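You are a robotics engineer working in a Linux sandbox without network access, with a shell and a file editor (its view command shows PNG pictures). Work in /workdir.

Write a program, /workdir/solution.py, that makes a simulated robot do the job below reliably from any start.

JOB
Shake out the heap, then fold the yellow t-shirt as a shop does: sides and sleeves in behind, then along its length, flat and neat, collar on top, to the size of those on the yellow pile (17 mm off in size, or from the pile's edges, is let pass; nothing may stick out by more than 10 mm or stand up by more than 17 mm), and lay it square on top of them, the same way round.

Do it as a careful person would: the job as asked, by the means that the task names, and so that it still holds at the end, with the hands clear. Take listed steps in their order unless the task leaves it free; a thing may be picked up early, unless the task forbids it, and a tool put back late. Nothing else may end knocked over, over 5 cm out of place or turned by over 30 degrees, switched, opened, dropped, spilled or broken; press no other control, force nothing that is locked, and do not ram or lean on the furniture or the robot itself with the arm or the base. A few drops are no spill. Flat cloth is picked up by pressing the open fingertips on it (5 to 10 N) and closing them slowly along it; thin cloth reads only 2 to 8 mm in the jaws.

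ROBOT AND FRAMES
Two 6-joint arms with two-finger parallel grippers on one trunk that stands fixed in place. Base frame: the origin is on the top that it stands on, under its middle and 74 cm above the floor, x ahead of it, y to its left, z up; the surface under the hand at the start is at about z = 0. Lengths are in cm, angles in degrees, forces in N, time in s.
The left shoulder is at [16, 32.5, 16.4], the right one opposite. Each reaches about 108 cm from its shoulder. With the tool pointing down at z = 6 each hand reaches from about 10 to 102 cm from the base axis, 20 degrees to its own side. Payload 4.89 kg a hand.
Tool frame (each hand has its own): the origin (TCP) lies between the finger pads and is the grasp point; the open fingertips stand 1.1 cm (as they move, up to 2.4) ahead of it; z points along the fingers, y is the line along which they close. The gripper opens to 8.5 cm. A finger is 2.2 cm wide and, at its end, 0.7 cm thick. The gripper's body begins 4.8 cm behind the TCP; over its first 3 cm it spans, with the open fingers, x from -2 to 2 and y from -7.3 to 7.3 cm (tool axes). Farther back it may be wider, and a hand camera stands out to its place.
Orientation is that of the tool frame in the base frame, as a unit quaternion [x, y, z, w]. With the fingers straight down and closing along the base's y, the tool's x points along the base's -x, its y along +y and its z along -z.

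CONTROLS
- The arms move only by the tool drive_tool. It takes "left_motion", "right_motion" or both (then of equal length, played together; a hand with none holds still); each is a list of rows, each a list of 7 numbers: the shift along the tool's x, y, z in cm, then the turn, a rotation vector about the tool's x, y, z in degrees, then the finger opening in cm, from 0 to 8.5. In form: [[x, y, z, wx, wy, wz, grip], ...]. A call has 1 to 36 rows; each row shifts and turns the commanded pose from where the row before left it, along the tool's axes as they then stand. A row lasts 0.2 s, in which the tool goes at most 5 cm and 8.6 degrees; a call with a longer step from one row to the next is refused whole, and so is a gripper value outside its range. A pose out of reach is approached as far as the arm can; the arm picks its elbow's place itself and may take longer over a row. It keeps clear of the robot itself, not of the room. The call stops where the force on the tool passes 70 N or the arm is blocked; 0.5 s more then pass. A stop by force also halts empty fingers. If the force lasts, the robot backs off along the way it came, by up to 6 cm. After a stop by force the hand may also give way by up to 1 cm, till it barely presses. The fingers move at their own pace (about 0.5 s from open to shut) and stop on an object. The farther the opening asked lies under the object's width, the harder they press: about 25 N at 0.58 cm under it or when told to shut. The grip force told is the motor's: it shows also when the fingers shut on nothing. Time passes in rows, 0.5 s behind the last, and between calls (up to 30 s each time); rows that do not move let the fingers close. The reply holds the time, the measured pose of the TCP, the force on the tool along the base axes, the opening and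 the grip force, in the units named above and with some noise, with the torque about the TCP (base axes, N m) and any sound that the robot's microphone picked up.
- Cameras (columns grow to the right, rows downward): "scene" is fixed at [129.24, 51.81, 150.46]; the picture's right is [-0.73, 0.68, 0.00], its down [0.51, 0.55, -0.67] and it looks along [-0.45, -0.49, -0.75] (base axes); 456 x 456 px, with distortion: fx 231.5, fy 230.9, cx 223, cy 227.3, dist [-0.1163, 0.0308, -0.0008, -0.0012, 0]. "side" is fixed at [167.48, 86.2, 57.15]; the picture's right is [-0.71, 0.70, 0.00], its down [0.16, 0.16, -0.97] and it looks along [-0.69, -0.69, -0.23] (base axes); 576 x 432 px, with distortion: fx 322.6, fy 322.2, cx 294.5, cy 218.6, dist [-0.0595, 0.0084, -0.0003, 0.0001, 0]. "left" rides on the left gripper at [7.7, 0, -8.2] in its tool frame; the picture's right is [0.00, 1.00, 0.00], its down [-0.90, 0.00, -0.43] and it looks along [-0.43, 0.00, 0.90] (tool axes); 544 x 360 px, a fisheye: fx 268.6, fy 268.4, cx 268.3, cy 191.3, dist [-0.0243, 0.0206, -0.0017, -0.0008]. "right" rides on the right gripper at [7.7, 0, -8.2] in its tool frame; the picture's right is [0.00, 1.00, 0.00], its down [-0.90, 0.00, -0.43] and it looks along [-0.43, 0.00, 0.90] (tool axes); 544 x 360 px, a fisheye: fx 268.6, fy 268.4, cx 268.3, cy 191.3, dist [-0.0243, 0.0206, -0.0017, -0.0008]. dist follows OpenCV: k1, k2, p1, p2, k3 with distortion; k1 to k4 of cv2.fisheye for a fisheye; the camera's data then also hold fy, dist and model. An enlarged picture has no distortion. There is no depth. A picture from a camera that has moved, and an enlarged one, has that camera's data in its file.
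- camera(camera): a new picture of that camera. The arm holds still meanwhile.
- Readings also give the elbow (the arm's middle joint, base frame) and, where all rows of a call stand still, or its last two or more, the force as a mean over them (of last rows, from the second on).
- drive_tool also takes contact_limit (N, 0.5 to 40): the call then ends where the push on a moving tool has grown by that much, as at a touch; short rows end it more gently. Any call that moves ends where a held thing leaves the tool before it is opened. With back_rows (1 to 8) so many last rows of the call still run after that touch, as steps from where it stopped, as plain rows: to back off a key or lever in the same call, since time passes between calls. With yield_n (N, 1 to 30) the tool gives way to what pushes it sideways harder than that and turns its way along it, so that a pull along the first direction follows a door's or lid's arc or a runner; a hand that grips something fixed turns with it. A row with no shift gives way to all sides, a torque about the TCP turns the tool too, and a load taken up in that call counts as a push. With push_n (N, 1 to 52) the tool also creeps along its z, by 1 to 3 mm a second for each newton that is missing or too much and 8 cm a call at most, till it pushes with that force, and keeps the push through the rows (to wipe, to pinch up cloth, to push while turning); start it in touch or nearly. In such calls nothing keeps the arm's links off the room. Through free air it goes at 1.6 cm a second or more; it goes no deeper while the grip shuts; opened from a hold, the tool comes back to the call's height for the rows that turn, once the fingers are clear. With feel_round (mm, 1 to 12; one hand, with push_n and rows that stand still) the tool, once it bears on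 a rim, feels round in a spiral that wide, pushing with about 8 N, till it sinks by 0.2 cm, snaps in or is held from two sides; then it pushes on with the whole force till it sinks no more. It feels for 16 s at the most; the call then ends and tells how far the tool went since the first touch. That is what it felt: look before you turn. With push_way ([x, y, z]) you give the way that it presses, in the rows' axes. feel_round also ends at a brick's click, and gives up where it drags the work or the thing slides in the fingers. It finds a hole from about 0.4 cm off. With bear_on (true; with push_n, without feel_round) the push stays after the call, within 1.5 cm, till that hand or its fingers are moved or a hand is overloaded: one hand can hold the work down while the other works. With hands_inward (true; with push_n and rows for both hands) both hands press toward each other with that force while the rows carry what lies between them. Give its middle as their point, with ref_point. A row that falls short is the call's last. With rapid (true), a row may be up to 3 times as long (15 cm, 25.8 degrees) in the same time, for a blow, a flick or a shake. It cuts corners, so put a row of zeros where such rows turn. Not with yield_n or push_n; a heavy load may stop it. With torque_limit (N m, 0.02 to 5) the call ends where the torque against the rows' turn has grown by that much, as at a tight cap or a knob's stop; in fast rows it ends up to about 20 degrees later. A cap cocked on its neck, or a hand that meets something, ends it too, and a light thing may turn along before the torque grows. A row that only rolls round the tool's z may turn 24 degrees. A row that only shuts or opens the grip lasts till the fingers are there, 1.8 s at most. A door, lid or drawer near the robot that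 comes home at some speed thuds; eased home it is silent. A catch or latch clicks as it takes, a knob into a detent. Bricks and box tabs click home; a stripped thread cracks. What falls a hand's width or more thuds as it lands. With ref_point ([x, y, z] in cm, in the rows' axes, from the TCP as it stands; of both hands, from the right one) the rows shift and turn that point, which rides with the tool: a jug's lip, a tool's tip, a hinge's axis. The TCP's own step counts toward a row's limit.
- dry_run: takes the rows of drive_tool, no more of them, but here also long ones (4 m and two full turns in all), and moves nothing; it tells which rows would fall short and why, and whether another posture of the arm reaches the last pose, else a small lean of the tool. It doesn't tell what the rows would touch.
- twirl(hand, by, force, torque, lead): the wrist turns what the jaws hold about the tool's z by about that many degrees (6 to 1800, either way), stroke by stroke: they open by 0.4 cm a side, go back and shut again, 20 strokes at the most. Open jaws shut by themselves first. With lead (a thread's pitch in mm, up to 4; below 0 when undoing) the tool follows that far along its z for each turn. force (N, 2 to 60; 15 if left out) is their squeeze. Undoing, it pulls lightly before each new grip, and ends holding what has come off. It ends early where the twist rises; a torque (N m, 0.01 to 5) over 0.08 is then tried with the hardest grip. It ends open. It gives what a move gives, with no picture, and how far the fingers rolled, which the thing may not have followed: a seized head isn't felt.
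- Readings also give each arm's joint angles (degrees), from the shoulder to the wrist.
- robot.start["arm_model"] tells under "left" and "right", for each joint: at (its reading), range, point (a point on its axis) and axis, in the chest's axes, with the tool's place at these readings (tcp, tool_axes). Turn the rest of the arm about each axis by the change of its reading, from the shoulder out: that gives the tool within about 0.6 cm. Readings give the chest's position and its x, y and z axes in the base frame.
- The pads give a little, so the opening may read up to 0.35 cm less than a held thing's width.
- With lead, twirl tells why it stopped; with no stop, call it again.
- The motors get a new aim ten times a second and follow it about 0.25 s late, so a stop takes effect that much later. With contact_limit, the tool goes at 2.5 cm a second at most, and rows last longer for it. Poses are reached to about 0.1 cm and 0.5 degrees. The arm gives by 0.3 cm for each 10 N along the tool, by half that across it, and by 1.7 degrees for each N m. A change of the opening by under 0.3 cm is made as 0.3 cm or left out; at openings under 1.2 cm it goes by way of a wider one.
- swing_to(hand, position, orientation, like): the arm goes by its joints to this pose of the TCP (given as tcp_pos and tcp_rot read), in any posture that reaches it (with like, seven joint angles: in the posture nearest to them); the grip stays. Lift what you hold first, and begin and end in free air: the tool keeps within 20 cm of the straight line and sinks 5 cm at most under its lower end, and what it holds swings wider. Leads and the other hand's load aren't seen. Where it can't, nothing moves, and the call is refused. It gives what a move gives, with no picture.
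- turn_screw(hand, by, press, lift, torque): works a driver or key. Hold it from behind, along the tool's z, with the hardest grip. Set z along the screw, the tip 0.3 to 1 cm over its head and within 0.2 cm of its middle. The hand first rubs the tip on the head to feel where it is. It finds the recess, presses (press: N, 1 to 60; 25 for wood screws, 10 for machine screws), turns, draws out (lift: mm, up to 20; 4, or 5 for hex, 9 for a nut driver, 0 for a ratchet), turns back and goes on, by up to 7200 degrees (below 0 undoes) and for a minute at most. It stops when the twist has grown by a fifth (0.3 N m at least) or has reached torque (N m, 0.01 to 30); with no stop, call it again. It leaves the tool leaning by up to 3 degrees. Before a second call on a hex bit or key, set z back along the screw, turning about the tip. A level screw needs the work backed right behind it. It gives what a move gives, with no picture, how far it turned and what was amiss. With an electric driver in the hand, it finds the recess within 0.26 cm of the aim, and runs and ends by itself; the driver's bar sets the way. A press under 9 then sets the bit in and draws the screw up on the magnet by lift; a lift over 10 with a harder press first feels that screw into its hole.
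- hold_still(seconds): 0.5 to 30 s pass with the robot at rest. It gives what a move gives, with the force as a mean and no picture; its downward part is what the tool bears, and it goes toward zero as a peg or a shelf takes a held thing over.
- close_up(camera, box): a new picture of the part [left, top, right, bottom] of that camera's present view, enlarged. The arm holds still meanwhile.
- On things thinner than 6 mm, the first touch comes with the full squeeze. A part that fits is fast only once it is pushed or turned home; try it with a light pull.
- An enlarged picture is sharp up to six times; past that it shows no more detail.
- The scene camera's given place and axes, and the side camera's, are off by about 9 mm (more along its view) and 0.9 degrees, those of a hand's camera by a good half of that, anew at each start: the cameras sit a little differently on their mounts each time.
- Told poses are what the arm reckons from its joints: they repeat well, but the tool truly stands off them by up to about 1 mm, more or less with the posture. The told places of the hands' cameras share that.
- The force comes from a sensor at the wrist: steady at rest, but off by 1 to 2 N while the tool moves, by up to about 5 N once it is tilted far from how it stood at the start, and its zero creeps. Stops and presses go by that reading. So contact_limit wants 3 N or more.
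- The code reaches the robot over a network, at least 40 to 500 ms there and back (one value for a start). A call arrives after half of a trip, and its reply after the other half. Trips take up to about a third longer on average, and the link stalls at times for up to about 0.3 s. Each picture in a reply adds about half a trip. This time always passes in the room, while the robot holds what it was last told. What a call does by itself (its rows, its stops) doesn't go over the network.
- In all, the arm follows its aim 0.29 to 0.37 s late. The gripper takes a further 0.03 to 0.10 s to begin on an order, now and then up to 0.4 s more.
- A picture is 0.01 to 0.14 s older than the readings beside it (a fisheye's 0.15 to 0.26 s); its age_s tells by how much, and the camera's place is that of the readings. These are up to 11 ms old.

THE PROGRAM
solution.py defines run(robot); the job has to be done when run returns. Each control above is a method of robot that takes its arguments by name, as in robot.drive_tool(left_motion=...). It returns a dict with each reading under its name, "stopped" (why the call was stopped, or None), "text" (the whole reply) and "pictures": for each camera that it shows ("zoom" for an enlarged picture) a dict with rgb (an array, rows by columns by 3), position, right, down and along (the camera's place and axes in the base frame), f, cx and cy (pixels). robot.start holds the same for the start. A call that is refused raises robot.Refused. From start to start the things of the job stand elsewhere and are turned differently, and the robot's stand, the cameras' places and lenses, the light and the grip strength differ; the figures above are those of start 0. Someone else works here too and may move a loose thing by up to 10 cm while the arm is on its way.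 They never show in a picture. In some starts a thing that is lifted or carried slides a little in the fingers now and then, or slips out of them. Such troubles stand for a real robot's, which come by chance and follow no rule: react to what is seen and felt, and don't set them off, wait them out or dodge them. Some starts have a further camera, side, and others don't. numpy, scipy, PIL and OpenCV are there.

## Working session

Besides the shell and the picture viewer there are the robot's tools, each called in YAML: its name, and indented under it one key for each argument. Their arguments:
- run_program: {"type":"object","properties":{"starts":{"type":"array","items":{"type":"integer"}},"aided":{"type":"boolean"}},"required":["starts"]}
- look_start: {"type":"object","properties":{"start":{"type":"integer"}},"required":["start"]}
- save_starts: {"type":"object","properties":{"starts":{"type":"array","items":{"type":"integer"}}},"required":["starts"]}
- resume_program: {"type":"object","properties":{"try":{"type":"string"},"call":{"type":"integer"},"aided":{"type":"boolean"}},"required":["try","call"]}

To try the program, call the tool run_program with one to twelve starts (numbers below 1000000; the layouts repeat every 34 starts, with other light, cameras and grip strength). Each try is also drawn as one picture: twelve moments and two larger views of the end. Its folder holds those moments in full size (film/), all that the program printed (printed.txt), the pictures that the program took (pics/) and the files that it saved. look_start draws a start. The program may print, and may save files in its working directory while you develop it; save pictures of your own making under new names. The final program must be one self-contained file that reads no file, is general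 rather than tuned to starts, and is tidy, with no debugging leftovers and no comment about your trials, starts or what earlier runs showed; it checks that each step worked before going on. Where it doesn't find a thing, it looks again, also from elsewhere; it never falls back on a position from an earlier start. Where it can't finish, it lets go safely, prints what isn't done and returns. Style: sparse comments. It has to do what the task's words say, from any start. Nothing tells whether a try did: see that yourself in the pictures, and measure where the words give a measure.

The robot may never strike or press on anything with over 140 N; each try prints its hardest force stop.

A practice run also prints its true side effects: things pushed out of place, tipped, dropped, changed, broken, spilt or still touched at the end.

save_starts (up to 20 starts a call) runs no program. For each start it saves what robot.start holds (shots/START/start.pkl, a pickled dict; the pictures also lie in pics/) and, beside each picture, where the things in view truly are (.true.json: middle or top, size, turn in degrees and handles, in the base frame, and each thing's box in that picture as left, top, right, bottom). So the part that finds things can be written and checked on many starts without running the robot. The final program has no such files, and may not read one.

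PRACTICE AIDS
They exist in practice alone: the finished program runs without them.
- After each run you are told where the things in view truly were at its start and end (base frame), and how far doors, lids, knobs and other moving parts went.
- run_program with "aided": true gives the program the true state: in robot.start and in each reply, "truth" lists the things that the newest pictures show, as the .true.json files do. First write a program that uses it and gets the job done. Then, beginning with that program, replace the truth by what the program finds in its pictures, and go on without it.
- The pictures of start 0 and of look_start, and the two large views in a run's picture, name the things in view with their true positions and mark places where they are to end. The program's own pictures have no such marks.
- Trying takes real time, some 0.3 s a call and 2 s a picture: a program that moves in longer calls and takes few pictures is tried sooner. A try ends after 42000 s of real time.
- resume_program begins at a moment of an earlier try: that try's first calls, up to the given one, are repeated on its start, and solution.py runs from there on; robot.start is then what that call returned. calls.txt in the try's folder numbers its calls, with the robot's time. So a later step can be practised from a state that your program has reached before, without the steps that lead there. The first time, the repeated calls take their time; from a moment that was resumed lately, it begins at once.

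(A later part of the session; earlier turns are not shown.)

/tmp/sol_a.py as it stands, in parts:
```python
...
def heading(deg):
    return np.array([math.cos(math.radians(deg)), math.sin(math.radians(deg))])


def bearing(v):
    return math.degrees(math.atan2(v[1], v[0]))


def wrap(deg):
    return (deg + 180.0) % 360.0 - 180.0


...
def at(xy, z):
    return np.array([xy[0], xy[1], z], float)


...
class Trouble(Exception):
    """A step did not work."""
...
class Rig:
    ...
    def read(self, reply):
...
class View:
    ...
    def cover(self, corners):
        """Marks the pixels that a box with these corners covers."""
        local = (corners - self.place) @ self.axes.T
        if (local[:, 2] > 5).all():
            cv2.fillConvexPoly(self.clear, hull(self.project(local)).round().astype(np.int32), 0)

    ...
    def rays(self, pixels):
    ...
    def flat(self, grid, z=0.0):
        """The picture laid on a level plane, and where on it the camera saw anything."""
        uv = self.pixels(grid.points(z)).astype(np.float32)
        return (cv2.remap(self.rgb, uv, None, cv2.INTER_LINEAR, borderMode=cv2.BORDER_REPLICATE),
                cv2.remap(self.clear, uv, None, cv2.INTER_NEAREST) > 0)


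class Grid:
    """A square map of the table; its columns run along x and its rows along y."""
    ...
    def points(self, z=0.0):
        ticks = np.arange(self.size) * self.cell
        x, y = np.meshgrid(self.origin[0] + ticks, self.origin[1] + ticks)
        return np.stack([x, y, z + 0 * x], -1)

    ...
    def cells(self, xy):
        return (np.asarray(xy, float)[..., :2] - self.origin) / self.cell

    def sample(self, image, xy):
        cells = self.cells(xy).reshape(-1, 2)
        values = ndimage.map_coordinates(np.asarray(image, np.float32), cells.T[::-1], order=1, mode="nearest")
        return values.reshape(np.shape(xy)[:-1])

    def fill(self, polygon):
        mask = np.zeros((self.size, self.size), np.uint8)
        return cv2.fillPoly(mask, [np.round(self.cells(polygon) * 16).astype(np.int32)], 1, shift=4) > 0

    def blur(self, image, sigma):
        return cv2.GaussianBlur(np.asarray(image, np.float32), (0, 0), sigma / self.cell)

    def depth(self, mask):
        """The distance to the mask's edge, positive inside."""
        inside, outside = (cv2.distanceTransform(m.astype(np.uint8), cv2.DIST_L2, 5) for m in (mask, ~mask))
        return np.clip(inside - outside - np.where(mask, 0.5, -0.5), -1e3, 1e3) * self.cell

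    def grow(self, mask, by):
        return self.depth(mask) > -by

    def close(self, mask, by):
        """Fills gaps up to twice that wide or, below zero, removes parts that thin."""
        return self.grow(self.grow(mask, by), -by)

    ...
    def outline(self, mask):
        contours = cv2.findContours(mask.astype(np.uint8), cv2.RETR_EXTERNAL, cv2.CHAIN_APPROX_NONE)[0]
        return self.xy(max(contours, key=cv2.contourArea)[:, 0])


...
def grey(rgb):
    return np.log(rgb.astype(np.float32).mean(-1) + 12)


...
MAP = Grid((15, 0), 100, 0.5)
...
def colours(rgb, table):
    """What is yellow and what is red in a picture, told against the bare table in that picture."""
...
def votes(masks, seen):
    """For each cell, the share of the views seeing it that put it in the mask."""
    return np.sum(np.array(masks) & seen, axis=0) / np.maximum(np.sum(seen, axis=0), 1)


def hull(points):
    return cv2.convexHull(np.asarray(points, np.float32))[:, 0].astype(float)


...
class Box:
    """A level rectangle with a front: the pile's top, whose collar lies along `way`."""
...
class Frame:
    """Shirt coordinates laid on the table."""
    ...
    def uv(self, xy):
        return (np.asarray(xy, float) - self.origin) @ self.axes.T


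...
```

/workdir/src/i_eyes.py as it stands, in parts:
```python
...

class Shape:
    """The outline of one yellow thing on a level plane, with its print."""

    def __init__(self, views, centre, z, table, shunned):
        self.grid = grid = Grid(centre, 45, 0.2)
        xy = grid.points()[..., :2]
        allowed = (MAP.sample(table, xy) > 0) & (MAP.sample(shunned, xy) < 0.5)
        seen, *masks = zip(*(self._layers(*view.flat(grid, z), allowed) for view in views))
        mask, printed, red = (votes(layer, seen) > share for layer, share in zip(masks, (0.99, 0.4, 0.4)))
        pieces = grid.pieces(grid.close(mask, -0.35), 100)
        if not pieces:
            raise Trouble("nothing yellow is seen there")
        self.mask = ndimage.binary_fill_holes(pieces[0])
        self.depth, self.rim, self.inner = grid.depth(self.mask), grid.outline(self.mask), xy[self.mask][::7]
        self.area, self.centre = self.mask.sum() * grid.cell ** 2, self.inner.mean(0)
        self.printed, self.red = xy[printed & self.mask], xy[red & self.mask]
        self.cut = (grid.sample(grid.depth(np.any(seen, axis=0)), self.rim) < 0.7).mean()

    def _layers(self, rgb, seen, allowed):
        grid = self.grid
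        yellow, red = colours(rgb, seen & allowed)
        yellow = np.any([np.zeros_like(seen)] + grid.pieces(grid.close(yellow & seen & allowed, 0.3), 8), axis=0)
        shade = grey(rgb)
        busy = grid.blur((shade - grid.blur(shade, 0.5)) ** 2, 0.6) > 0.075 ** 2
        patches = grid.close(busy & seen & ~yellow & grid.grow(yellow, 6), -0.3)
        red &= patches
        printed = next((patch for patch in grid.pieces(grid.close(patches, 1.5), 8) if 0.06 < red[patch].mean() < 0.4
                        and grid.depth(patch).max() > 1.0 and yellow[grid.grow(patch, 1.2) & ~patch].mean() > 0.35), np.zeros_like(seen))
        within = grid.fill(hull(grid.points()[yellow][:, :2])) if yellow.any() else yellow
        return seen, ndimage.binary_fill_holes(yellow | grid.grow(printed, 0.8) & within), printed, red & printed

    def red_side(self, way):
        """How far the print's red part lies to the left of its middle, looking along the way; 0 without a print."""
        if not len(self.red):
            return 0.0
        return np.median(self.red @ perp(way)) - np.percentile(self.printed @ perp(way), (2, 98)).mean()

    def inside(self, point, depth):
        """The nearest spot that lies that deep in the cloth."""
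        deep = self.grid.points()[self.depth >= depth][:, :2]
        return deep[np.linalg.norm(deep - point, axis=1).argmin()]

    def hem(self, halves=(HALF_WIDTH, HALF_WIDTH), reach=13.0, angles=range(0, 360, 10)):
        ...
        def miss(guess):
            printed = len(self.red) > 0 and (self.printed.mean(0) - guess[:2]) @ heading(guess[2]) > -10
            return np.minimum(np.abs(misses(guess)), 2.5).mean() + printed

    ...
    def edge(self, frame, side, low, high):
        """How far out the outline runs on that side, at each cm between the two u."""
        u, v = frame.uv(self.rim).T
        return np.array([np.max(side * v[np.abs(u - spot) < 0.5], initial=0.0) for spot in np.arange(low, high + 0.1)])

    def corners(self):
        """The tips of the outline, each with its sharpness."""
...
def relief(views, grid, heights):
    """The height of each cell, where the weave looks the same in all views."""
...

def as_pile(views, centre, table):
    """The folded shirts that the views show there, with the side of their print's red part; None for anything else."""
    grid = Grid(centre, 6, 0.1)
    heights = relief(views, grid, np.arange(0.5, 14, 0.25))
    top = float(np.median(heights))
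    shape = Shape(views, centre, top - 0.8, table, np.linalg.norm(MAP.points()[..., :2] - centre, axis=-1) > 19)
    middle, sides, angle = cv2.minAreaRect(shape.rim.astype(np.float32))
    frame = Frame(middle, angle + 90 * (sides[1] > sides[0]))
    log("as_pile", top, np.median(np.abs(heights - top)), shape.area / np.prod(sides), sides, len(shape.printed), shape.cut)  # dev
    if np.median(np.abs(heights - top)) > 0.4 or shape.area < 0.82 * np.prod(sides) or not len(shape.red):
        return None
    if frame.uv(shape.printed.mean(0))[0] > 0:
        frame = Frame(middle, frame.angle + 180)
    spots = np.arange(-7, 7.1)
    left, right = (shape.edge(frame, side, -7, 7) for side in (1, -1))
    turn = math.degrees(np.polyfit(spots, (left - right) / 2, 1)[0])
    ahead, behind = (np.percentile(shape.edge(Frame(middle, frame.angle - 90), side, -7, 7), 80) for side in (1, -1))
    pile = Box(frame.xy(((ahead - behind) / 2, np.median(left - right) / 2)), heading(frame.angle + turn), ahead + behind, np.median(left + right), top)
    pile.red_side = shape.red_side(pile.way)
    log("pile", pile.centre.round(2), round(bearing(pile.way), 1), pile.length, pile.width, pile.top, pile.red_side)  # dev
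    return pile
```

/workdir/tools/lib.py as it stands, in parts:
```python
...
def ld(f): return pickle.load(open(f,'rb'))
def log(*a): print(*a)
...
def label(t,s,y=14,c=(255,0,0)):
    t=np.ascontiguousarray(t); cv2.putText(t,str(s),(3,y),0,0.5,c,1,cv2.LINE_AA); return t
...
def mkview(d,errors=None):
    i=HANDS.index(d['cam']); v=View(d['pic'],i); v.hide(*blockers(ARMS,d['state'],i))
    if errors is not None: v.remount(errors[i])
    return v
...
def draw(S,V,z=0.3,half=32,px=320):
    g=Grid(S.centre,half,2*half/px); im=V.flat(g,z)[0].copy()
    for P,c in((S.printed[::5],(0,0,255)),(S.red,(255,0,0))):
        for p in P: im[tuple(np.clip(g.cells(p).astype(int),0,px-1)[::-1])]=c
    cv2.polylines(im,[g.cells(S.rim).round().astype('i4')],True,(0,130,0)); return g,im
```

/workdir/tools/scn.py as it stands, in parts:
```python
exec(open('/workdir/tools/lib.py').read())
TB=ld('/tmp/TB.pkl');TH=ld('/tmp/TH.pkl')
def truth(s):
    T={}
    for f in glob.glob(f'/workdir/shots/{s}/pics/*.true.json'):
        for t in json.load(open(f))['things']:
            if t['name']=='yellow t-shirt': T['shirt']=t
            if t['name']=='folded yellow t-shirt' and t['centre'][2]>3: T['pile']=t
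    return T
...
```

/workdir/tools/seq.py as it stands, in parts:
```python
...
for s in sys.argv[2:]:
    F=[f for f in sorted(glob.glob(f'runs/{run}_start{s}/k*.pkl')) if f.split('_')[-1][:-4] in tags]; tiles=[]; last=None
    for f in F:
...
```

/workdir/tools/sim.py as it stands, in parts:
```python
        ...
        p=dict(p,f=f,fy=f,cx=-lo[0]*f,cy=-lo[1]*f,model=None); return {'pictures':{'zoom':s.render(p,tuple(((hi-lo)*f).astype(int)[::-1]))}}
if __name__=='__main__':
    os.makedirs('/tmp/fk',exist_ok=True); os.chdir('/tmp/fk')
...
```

View /workdir/view/g1.png

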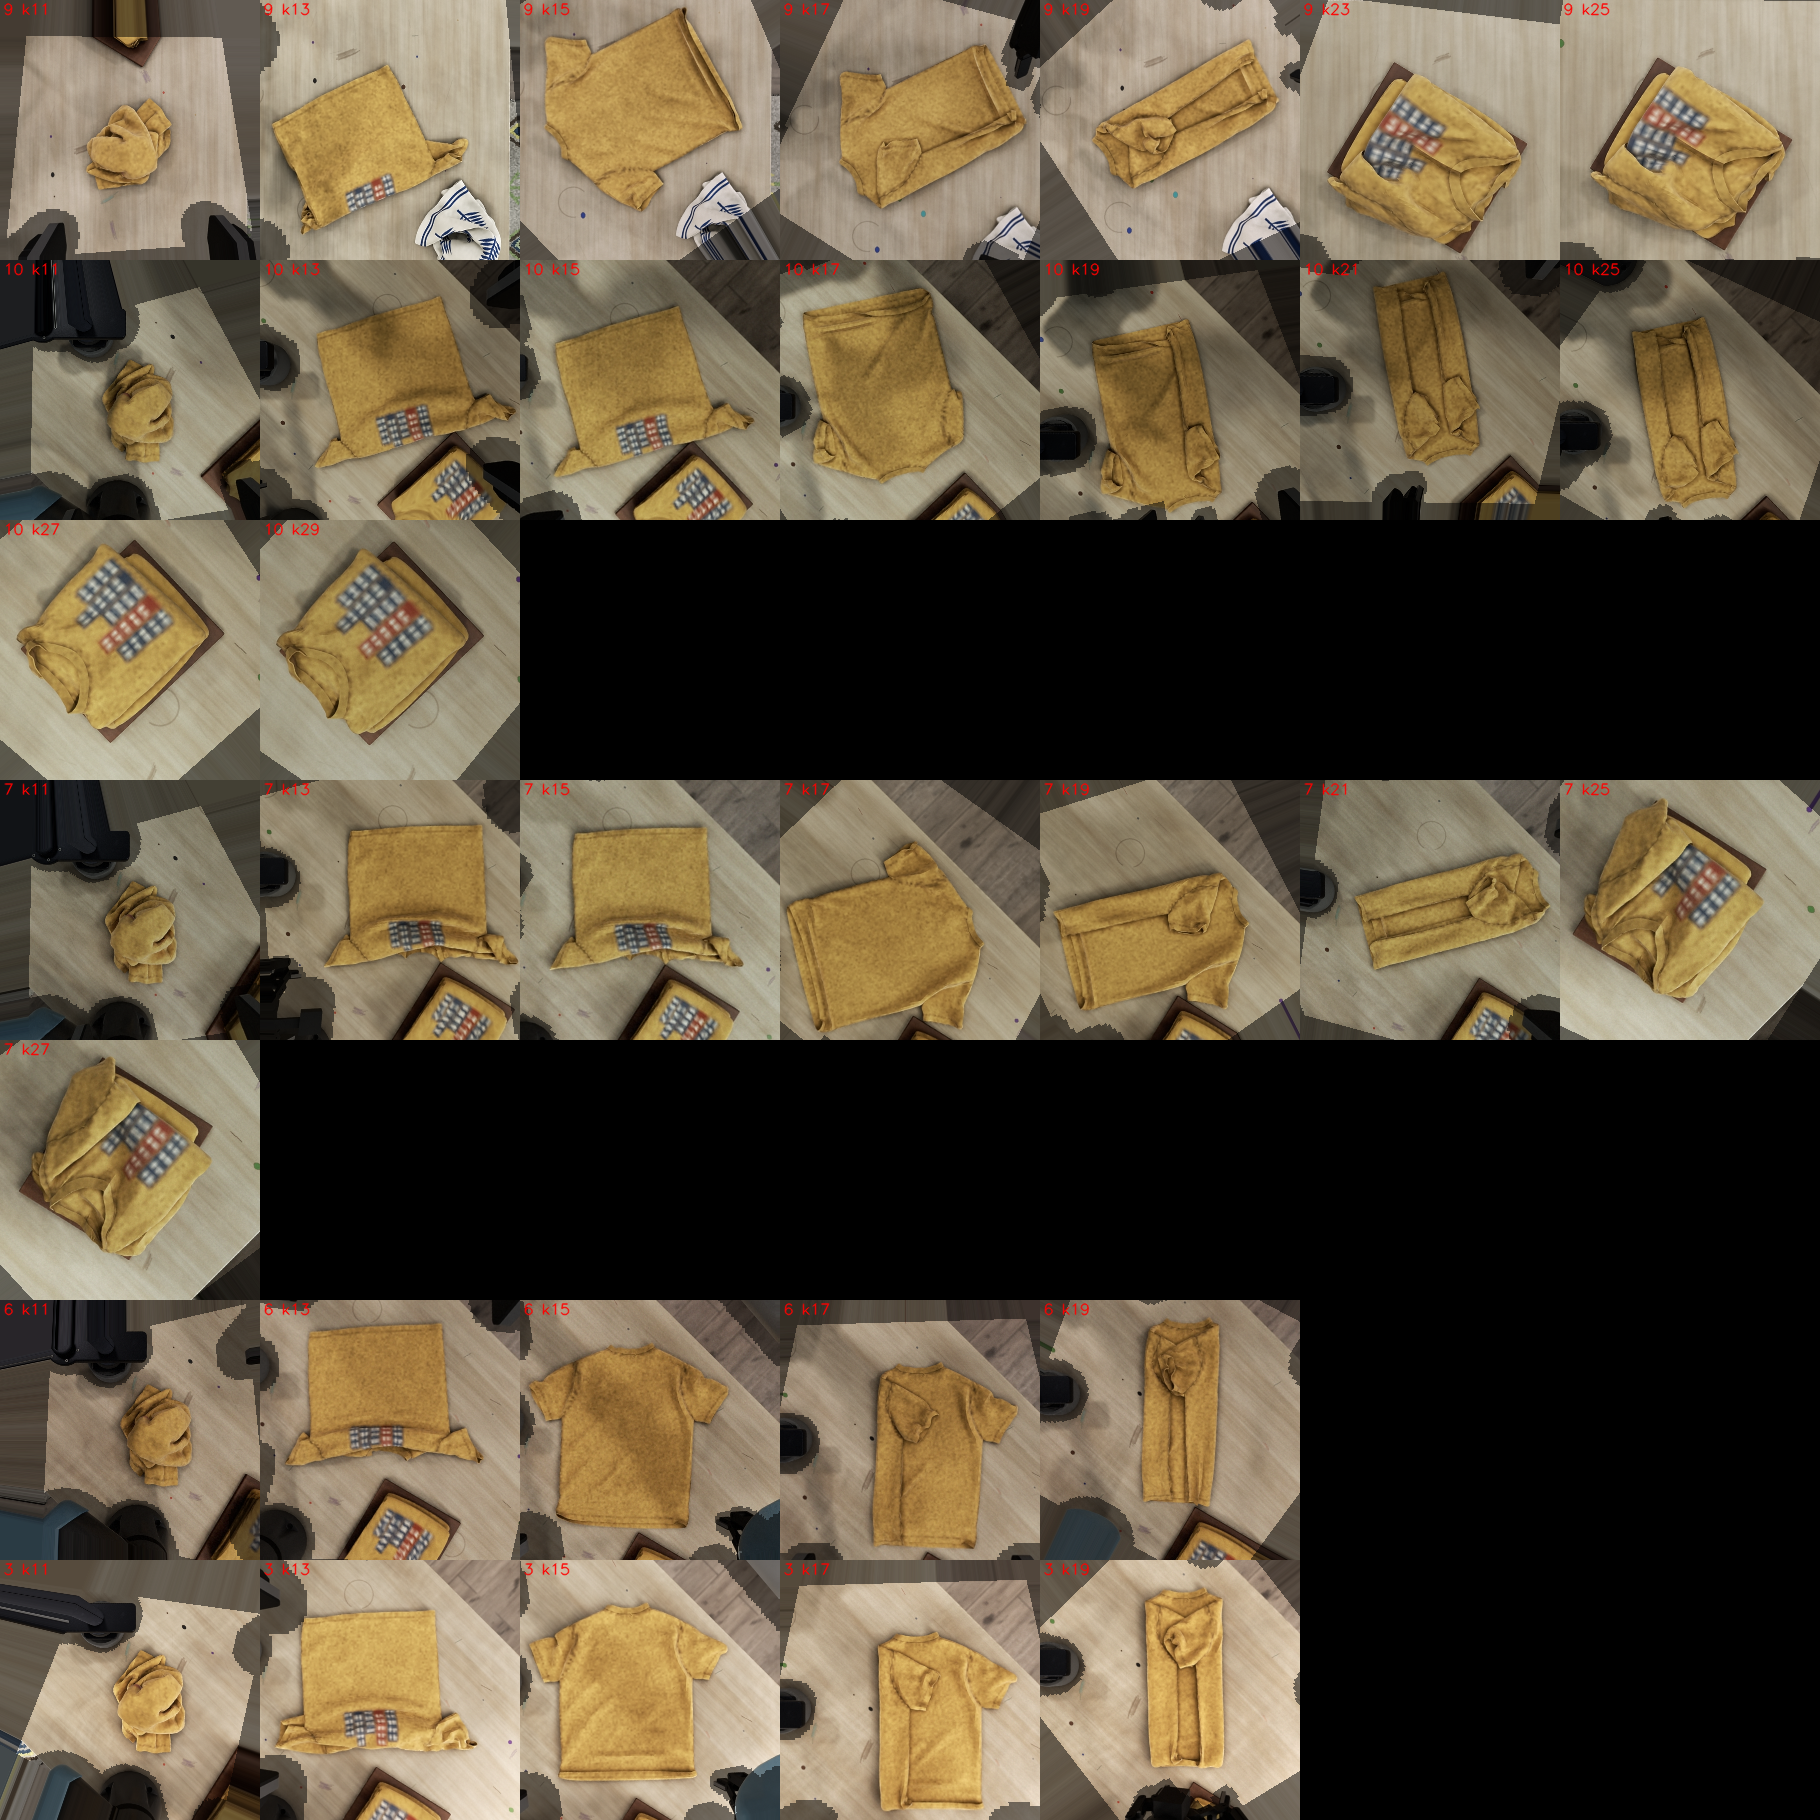

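```bash
cd /workdir && for s in 4 8; do tail -5 runs/012_start$s/log.txt | cut -c1-400; tail -5 runs/012_start$s/calls.txt | cut -c1-600; cat runs/012_start$s/printed.txt; done; python3 - <<'E'
import pickle
s=pickle.load(open('/workdir/shots/2/start.pkl','rb'))
print(s['arm_model']['left']['range'],s['arm_model']['right']['range'])
E
```

```text
moved t=108.5 real=1246 l:[55.84, -21.67, 46.18] F[-1.4, 0.3, 0.3] w0.24 r:[8.78, -22.35, 46.24] F[0.2, 0.1, 0.8] w0.19 
shaken t=111.8 real=1320 l:[55.86, -21.75, 46.2] F[-2.1, 0.1, 0.0] w0.24 r:[8.88, -22.34, 46.28] F[0.5, 0.0, 0.5] w0.19 
moved t=118.9 real=1539 l:[56.41, 22.46, 3.35] F[0.6, -1.2, -1.0] w0.24 r:[10.18, 22.92, 3.35] F[-0.4, -1.0, -0.8] w0.19 
released t=122.2 real=1616 l:[56.01, 24.32, 9.02] F[0.6, -1.2, -1.4] w3.0 r:[10.62, 24.73, 8.85] F[-1.9, 0.0, -1.9] w3.0 
TROUBLE an arm did not get through
29 111.8 s drive_tool
30 118.9 s drive_tool
31 122.2 s drive_tool
32 124.1 s drive_tool
33 125.9 s drive_tool
Stopped: an arm did not get through. Not done: shaking the shirt out, folding its sides in, folding it onto the pile.
moved t=103.3 real=1313 l:[43.2, -31.82, 45.87] F[-0.8, 0.9, 0.1] w0.24 r:[-2.85, -20.46, 46.32] F[0.5, 0.0, -0.1] w0.28 
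shaken t=105.5 real=1369 l:[43.08, -31.82, 45.95] F[-0.7, 0.6, 0.5] w0.24 r:[-2.81, -20.53, 46.31] F[0.3, -0.1, -0.6] w0.28 
moved t=111.5 real=1566 l:[55.61, 10.92, 3.35] F[-1.2, -0.3, 0.0] w0.24 r:[9.9, 23.09, 3.44] F[0.2, -0.9, -0.4] w0.28 
released t=113.9 real=1617 l:[56.26, 13.22, 9.38] F[-0.4, -1.0, -0.6] w3.04 r:[10.85, 25.17, 8.07] F[-1.0, -0.6, -1.4] w3.0 
TROUBLE an arm did not get through
29 105.5 s drive_tool
30 111.5 s drive_tool
31 113.9 s drive_tool
32 115.3 s drive_tool
33 116.9 s drive_tool
Stopped: an arm did not get through. Not done: shaking the shirt out, folding its sides in, folding it onto the pile.
[[-170.0, 170.0], [-95.0, 112.0], [0.0, 0.0], [2.0, 164.0], [-66.0, 273.0], [-170.0, 170.0], [-175.0, 175.0]] [[-170.0, 170.0], [-95.0, 112.0], [0.0, 0.0], [2.0, 164.0], [-66.0, 273.0], [-170.0, 170.0], [-175.0, 175.0]]
```

```bash
cd /workdir && mkdir -p old && cp -r src old/src012 && python3 - <<'E'
import re
p='src/i_eyes.py'; s=open(p).read()
a=s.index('class Shape:'); b=s.index('    def inside(self')
s=s[:a]+'''class Shape:
    """The outline of one yellow thing on a level plane, and the middle of its print's red part (None if unseen)."""

    def __init__(self, views, centre, z, table, shunned):
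        self.grid = grid = Grid(centre, 45, 0.2)
        xy = grid.points()[..., :2]
        allowed = (MAP.sample(table, xy) > 0) & (MAP.sample(shunned, xy) < 0.5)
        seen, yellow, red = zip(*(self._layers(*view.flat(grid, z), allowed) for view in views))
        pieces = grid.pieces(grid.close(votes(yellow, seen) > 0.99, -0.35), 100)
        if not pieces:
            raise Trouble("nothing yellow is seen there")
        self.mask = ndimage.binary_fill_holes(pieces[0])
        self.depth, self.rim, self.inner = grid.depth(self.mask), grid.outline(self.mask), xy[self.mask][::7]
        self.area, self.centre = self.mask.sum() * grid.cell ** 2, self.inner.mean(0)
        reds = grid.pieces((votes(red, seen) > 0.4) & grid.grow(grid.fill(hull(self.rim)), 0.5), 3)
        self.red = xy[reds[0]].mean(0) if reds else None
        self.reds = [(xy[r].mean(0).round(1).tolist(), round(r.sum() * 0.04, 1)) for r in reds]  # dev
        self.cut = (grid.sample(grid.depth(np.any(seen, axis=0)), self.rim) < 0.7).mean()

    def _layers(self, rgb, seen, allowed):
        grid = self.grid
        yellow, red = colours(rgb, seen & allowed)
        yellow = ndimage.binary_fill_holes(grid.close(yellow & seen & allowed, 0.3))
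        shade = grey(rgb)
        busy = grid.blur((shade - grid.blur(shade, 0.5)) ** 2, 0.6) > 0.075 ** 2
        return seen, yellow, grid.close(grid.close(red & busy & seen & allowed, 0.4), -0.5)

'''+s[b:]
s=s.replace('''            printed = len(self.red) > 0 and (self.printed.mean(0) - guess[:2]) @ heading(guess[2]) > -10
''','''            printed = self.red is not None and (self.red - guess[:2]) @ heading(guess[2]) > -10
''')
open(p,'w').write(s)
p='tools/lib.py'; s=open(p).read()
a=s.index('    for P,c in((S.printed'); b=s.index('    cv2.polylines')
s=s[:a]+"    for c,ar in S.reds: cv2.circle(im,tuple(int(x) for x in g.cells(c)),int((ar/3.14)**.5/g.cell),(0,0,255),1)\n"+s[b:]
open(p,'w').write(s)
E
cat > tools/masks.py <<'E'
exec(open('/workdir/tools/scn.py').read())
def table(run,s):
    for l in open(f'runs/{run}_start{s}/log.txt'):
        if l.startswith('table'): return MAP.depth(MAP.fill(np.array(eval(l[l.index('[['):]))))
def looks(run,s,tags):
    F=[f for f in sorted(glob.glob(f'runs/{run}_start{s}/k*.pkl')) if f.split('_')[-1][:-4] in tags]
    for a,b in zip(F[::2],F[1::2]):
        D=[ld(a),ld(b)]; yield int(os.path.basename(a)[1:4]),[mkview(d,d['errors']) for d in D],D[0]
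def middle(v,z):
    r=v.rays(np.array(v.rgb.shape[1::-1])/2); return (v.place+r*(z-v.place[2])/r[2])[:2]
def pile_of(s):
    P=truth(int(s)%34)['pile']; return Box(np.array(P['centre'][:2]),heading(P['yaw']+90),22.9,18.9,5)
def shapes(run,s):
    tb=table(run,s); pile=pile_of(s)
    for k,V,d in looks(run,s,['shirt']):
        for v in V: v.cover(np.array([at(q,h) for q in pile.corners(1.2) for h in (0,5)]))
        yield k,V,Shape(V,middle(V[0],.5),.5,tb,tb<0)
if __name__=='__main__' and len(sys.argv)>2:
    T=[]
    for s in sys.argv[2:]:
        for k,V,S in shapes(sys.argv[1],s):
            g,im=draw(S,V[0],.5,30,220); T.append(label(im,f'{s} {k} {[a for c,a in S.reds]}'))
    grid(T,9)
E
time python3 tools/masks.py 012 0 1 2 3 4 6 7 8 9 10 11 14
```

```text
real	0m5.668s
user	0m5.466s
sys	0m0.483s
```

View /workdir/view/g.png

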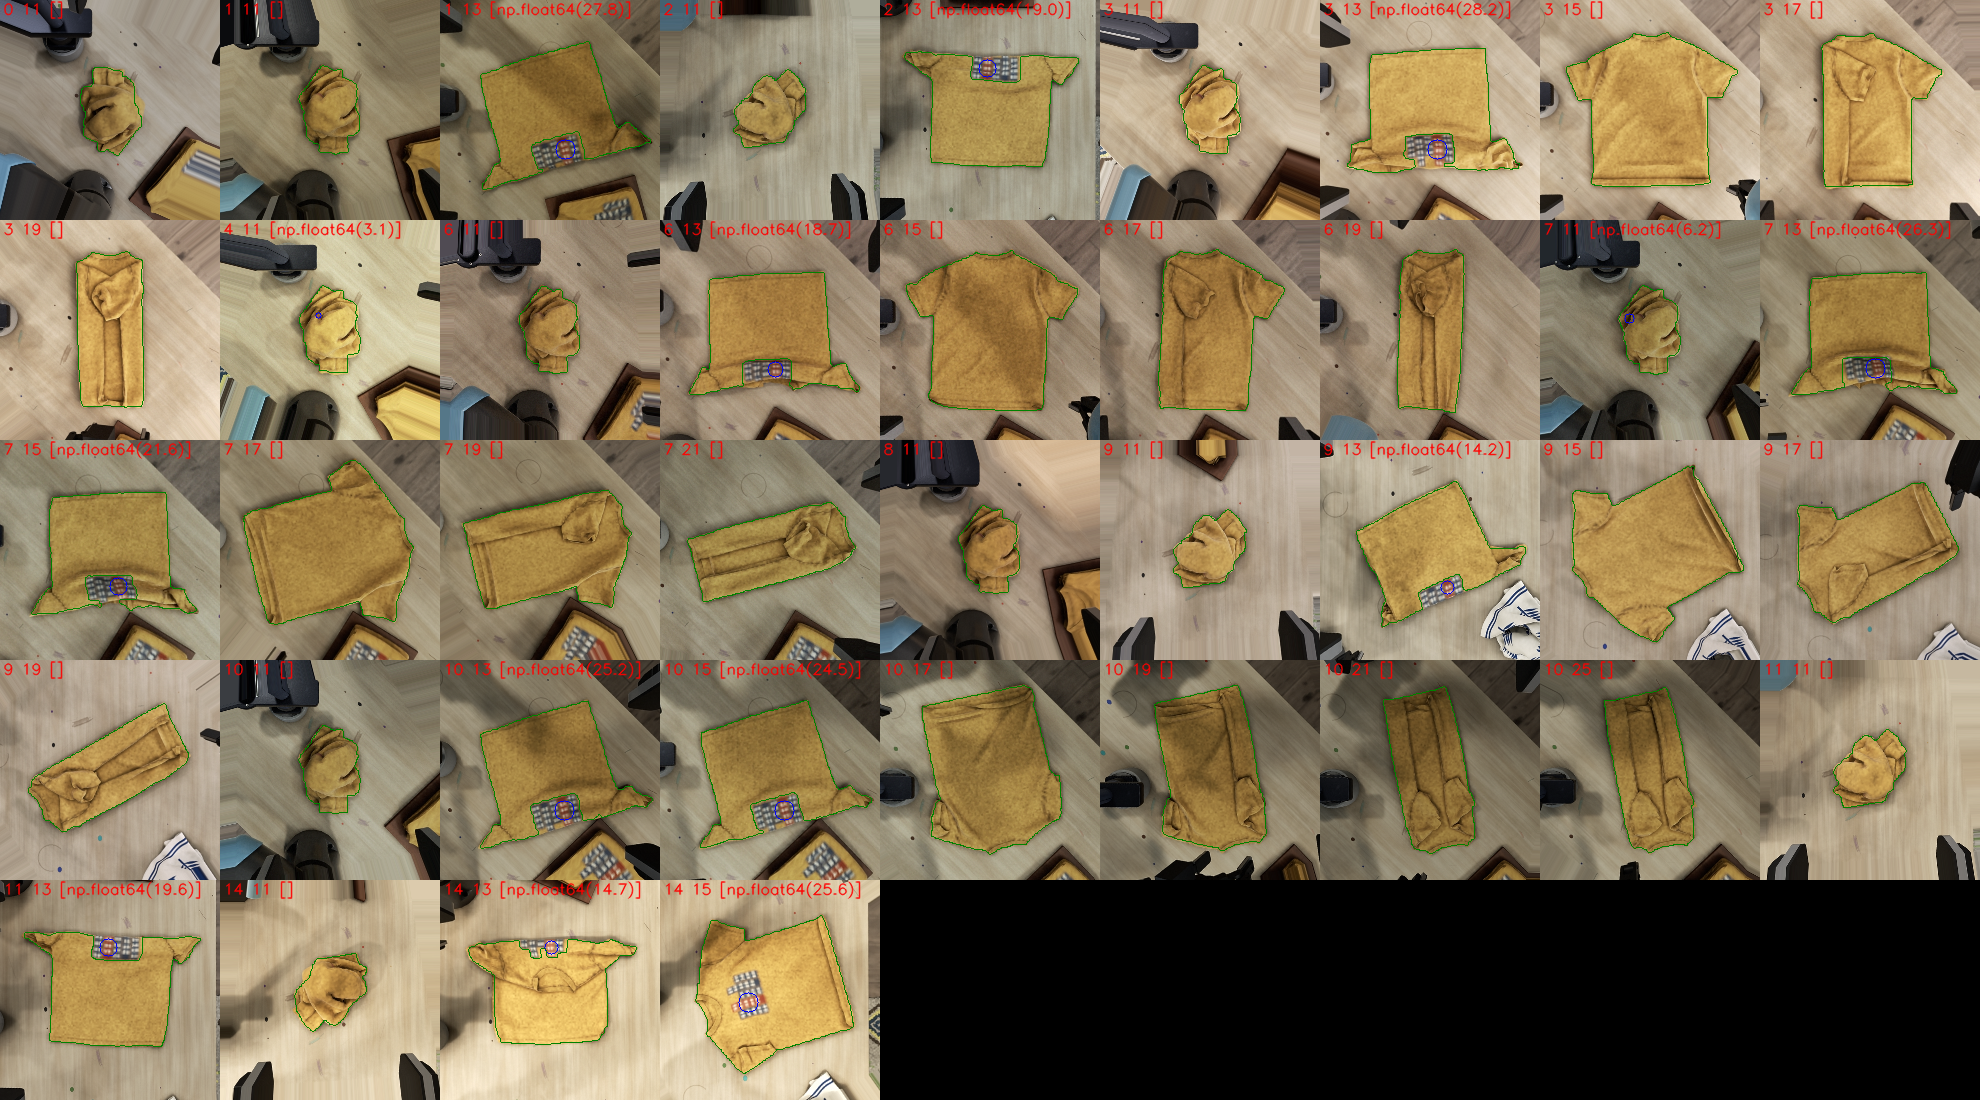

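```bash
cd /workdir && python3 - <<'E'
p='src/i_eyes.py'; s=open(p).read()
s=s.replace("grid.grow(grid.fill(hull(self.rim)), 0.5), 3)","grid.grow(grid.fill(hull(self.rim)), 0.5), 8)")
a=s.index('def as_pile(')
s=s[:a]+'''def as_pile(views, centre, table, shunned=False):
    """The folded shirts that the views show there, with the side of their print's red part; None for anything else."""
    heights = relief(views, Grid(centre, 6, 0.1), np.arange(0.5, 14, 0.25))
    top = float(np.median(heights))
    shape = Shape(views, centre, top - 0.8, table, shunned | (np.linalg.norm(MAP.points()[..., :2] - centre, axis=-1) > 19))
    middle, sides, angle = cv2.minAreaRect(shape.rim.astype(np.float32))
    frame = Frame(middle, angle + 90 * (sides[1] > sides[0]))
    log("as_pile", top, np.median(np.abs(heights - top)), shape.area / np.prod(sides), sides, shape.reds, shape.cut)  # dev
    if np.median(np.abs(heights - top)) > 0.4 or shape.area < 0.82 * np.prod(sides) or shape.red is None:
        return None
    if frame.uv(shape.red)[0] > 0:
        frame = Frame(middle, frame.angle + 180)
    left, right = (shape.edge(frame, side, -7, 7) for side in (1, -1))
    turn = math.degrees(np.polyfit(np.arange(-7, 7.1), (left - right) / 2, 1)[0])
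    ahead, behind = (np.percentile(shape.edge(Frame(middle, frame.angle - 90), side, -7, 7), 80) for side in (1, -1))
    pile = Box(frame.xy(((ahead - behind) / 2, np.median(left - right) / 2)), heading(frame.angle + turn),
               ahead + behind + 0.4, np.median(left + right) + 0.4, top)
    pile.red_side = frame.uv(shape.red)[1]
    log("pile", pile.centre.round(2), round(bearing(pile.way), 1), pile.length, pile.width, pile.top, pile.red_side, frame.uv(shape.red))  # dev
    return pile
'''
open(p,'w').write(s)
E
cat > /tmp/p5.py <<'E'
import sys; sys.argv=sys.argv[:1]
exec(open('/workdir/tools/masks.py').read())
log=lambda *a:None
T=[]
for s in (0,1,2,3,4,6,7,8,9,10,11,14):
    tb=table('012',s); P=pile_of(s); F=Frame(P.centre,bearing(P.way))
    for k,V,d in looks('012',s,['pile']):
        p=as_pile(V,P.centre,tb)
        print(s,k,p and (F.uv(p.centre).round(2),round(wrap(bearing(p.way)-F.angle),1),round(p.length,1),round(p.width,1),round(p.top,2),round(p.red_side,1)))
        g=Grid(P.centre,16,.12); im=V[0].flat(g,3.6)[0].copy()
        cv2.polylines(im,[g.cells(P.corners()).round().astype('i4')],True,(0,0,255))
        if p: cv2.polylines(im,[g.cells(p.corners()).round().astype('i4')],True,(0,200,0))
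        T.append(label(im,f'{s} {k}'))
grid(T,6)
E
python3 /tmp/p5.py; python3 - <<'E'
import json,glob
for f in glob.glob('/workdir/shots/2/pics/*scene*.true.json'):
    for t in json.load(open(f))['things']: print(t)
E
```

```text
0 9 (array([-0.36,  0.03]), 0.8, np.float64(22.2), np.float64(18.4), 4.65, np.float64(-1.6))
1 9 (array([ 0.12, -0.44]), -0.6, np.float64(22.8), np.float64(18.5), 3.78, np.float64(-1.3))
2 9 (array([-0.08, -0.1 ]), 1.0, np.float64(22.2), np.float64(18.4), 4.48, np.float64(-1.5))
3 9 (array([-0.14, -0.24]), 0.7, np.float64(22.2), np.float64(18.3), 4.92, np.float64(-1.5))
3 21 (array([-0.47, -0.06]), 0.7, np.float64(22.5), np.float64(18.6), 4.46, np.float64(-1.4))
4 9 (array([-0.16, -0.2 ]), 1.2, np.float64(22.2), np.float64(18.3), 4.71, np.float64(-1.6))
6 9 (array([ 0.2 , -0.13]), 0.7, np.float64(21.8), np.float64(17.9), 5.48, np.float64(-1.5))
6 21 (array([-0.05, -0.15]), 0.9, np.float64(21.8), np.float64(17.9), 5.14, np.float64(-1.5))
7 9 (array([-0.03,  0.08]), 0.4, np.float64(22.6), np.float64(18.8), 4.09, np.float64(-1.5))
7 23 (array([-0.47, -0.06]), 0.6, np.float64(22.8), np.float64(18.6), 3.81, np.float64(-1.5))
8 9 (array([-0.  , -0.43]), 1.0, np.float64(22.2), np.float64(18.4), 4.63, np.float64(-1.5))
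9 9 (array([-0.27, -0.34]), 0.8, np.float64(22.5), np.float64(18.5), 4.32, np.float64(-1.3))
9 21 (array([-0.41, -0.32]), 1.0, np.float64(22.5), np.float64(18.5), 4.05, np.float64(-1.4))
10 9 (array([-0.05, -0.06]), 0.5, np.float64(22.6), np.float64(18.5), 3.87, np.float64(-1.4))
10 23 (array([-0.28, -0.13]), 0.9, np.float64(22.6), np.float64(18.6), 3.93, np.float64(-1.6))
11 9 (array([-0.17,  0.15]), 0.7, np.float64(22.4), np.float64(18.5), 4.45, np.float64(-1.5))
14 9 (array([-0.4 ,  0.04]), 0.4, np.float64(22.4), np.float64(18.6), 4.46, np.float64(-1.5))
{'name': 'yellow t-shirt', 'centre': [34.8, -10.1, 3.2], 'corners': [[44.6, -14.5, 0.2], [27.7, -0.1, 0.4], [24.7, -5.0, 0.4], [39.6, -21.8, 0.8]], 'top_z': 11.1, 'own_corners': [[26.9, -10.5, 0.1], [34.1, -9.6, 0.1], [39.7, -19.9, 0.1], [29.3, -2.4, 0.1]], 'lies_open': 0.2, 'neck': [43.2, -12.3, 0.5], 'box': [302, 236, 318, 254]}
{'name': 'folded yellow t-shirt', 'centre': [33.4, -47.1, 3.9], 'size': [18.9, 22.9, 2.1], 'yaw': -90.0, 'tilt': 0, 'foot_top_z': [2.9, 5.0], 'box': [310, 257, 348, 273]}
{'name': 'folded yellow t-shirt', 'centre': [33.6, -47.7, 1.8], 'size': [18.9, 22.9, 2.1], 'yaw': -91.0, 'tilt': 0, 'foot_top_z': [0.6, 3.0], 'box': [309, 263, 347, 277]}
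{'name': 'stock board', 'centre': [33.5, -47.4, 0.4], 'size': [21.0, 25.5, 0.8], 'yaw': -90.0, 'tilt': 0, 'foot_top_z': [0.0, 0.8], 'box': [305, 263, 353, 280]}
{'name': 'fern print tea towel', 'centre': [51.4, 32.2, 2.9], 'corners': [[59.8, 30.9, 0.3], [57.4, 41.6, 0.1], [40.6, 35.4, 0.1], [51.5, 20.2, 0.1]], 'top_z': 10.7, 'own_corners': [[40.6, 35.4, 0.1], [48.2, 25.8, 0.1], [54.9, 26.1, 0.1], [49.9, 41.2, 0.1]], 'lies_open': 0.22, 'box': [299, 222, 306, 236]}
```

View /workdir/view/g.png

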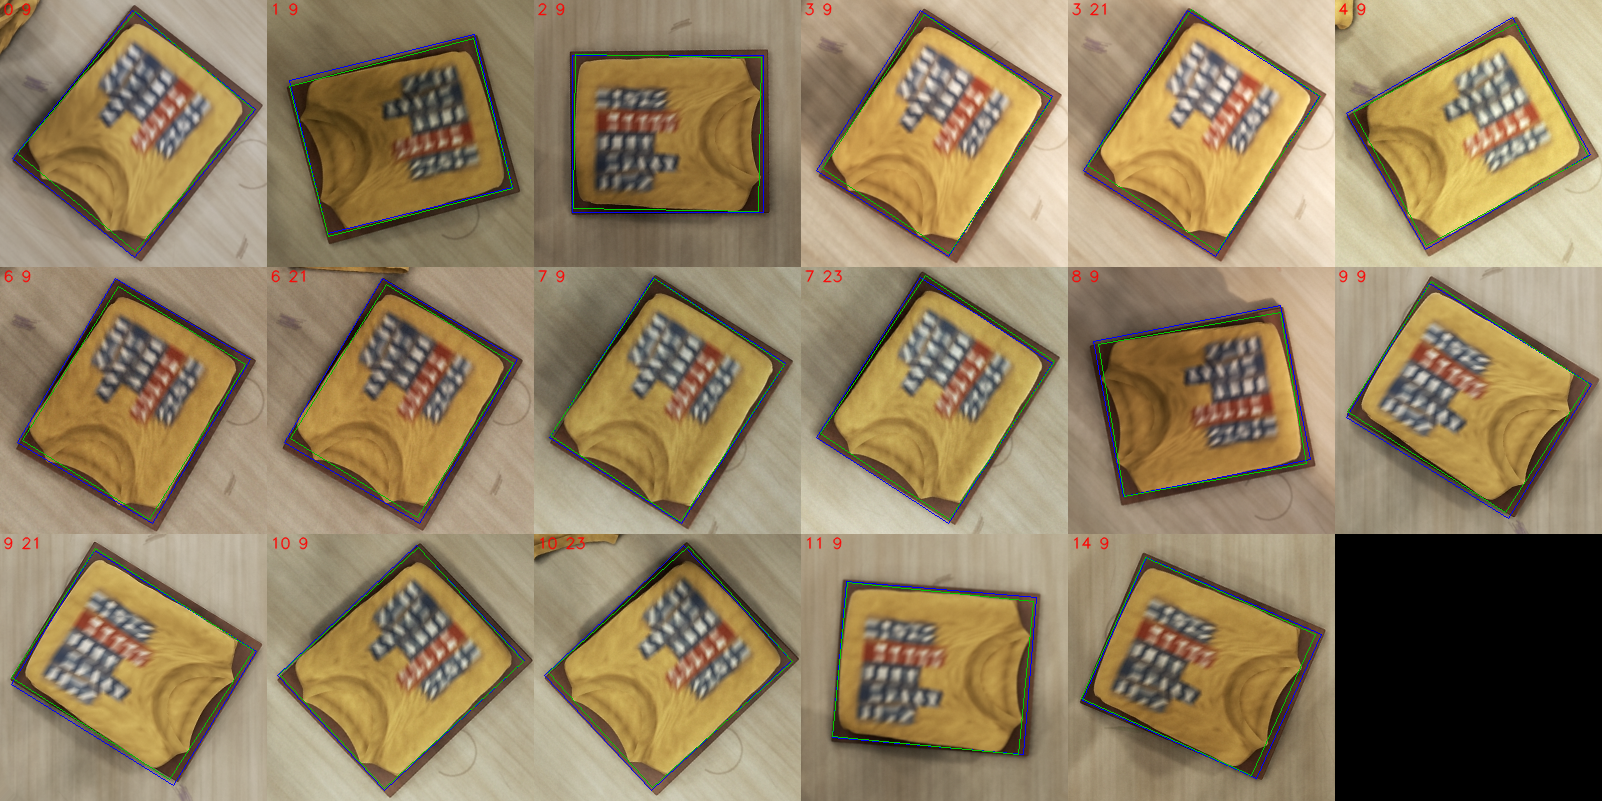

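```bash
cd /workdir && cat > /tmp/p6.py <<'E'
import sys; sys.argv=sys.argv[:1]
exec(open('/workdir/tools/masks.py').read())
log=lambda *a:None
def level(views,centre,table):
    grid=Grid(centre,24,0.15); xy=grid.points()[...,:2]
    on=(np.linalg.norm(xy-centre,axis=-1)>18)&(MAP.sample(table,xy)>2)
    hs=np.arange(-2.5,2.6,.25); C=[]
    for v in views:
        rgb,seen=v.flat(grid,0); on&=grid.grow(seen,-1.5)&~grid.grow(colours(rgb,seen)[0],2)
    for z in hs:
        W=[]
        for v in views:
            im=cv2.cvtColor(v.flat(grid,z)[0],cv2.COLOR_RGB2GRAY); im=grid.blur(im,.12)-grid.blur(im,.6); W.append(im/np.sqrt(grid.blur(im**2,1.5)+2))
        C.append((W[0]*W[1])[on].mean())
    C=np.array(C); k=np.clip(C.argmax(),1,len(C)-2); a,b,c=C[k-1:k+2]
    return hs[k]+.25*(a-c)/(2*(a-2*b+c)),b,C.min(),on.sum()*.0225
for s in (0,1,2,3,4,6,7,8,9,10,11,14):
    tb=table('012',s); P=pile_of(s); F=Frame(P.centre,bearing(P.way))
    for k,V,d in looks('012',s,['pile']):
        p=as_pile(V,P.centre,tb); l=level(V,P.centre,tb)
        print(s,k,round(p.top,2),np.round(l,2),'->',round(p.top-l[0],2))
E
python3 /tmp/p6.py
```

```text
0 9 4.65 [  0.81   0.51  -0.1  507.28] -> 3.84
1 9 3.78 [ -0.73   0.43  -0.06 643.14] -> 4.52
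2 9 4.48 [ -0.18   0.46  -0.03 523.6 ] -> 4.66
3 9 4.92 [  0.68   0.42  -0.08 578.2 ] -> 4.24
3 21 4.46 [ -0.04   0.36  -0.03 546.84] -> 4.5
4 9 4.71 [  0.88   0.41  -0.   573.21] -> 3.83
6 9 5.48 [  1.64   0.42  -0.15 601.81] -> 3.84
6 21 5.14 [  1.87   0.37  -0.05 514.76] -> 3.26
7 9 4.09 [ -0.31   0.42  -0.09 699.14] -> 4.4
7 23 3.81 [ -0.73   0.41  -0.09 682.02] -> 4.54
8 9 4.63 [  0.37   0.47  -0.08 587.72] -> 4.26
9 9 4.32 [ -0.8    0.5    0.13 625.61] -> 5.12
9 21 4.05 [  0.21   0.55   0.44 529.45] -> 3.84
10 9 3.87 [ -0.52   0.49  -0.11 648.61] -> 4.39
10 23 3.93 [ -0.39   0.45  -0.08 563.56] -> 4.32
11 9 4.45 [  0.19   0.44  -0.03 497.52] -> 4.26
14 9 4.46 [ -0.08   0.47   0.25 535.68] -> 4.54
```

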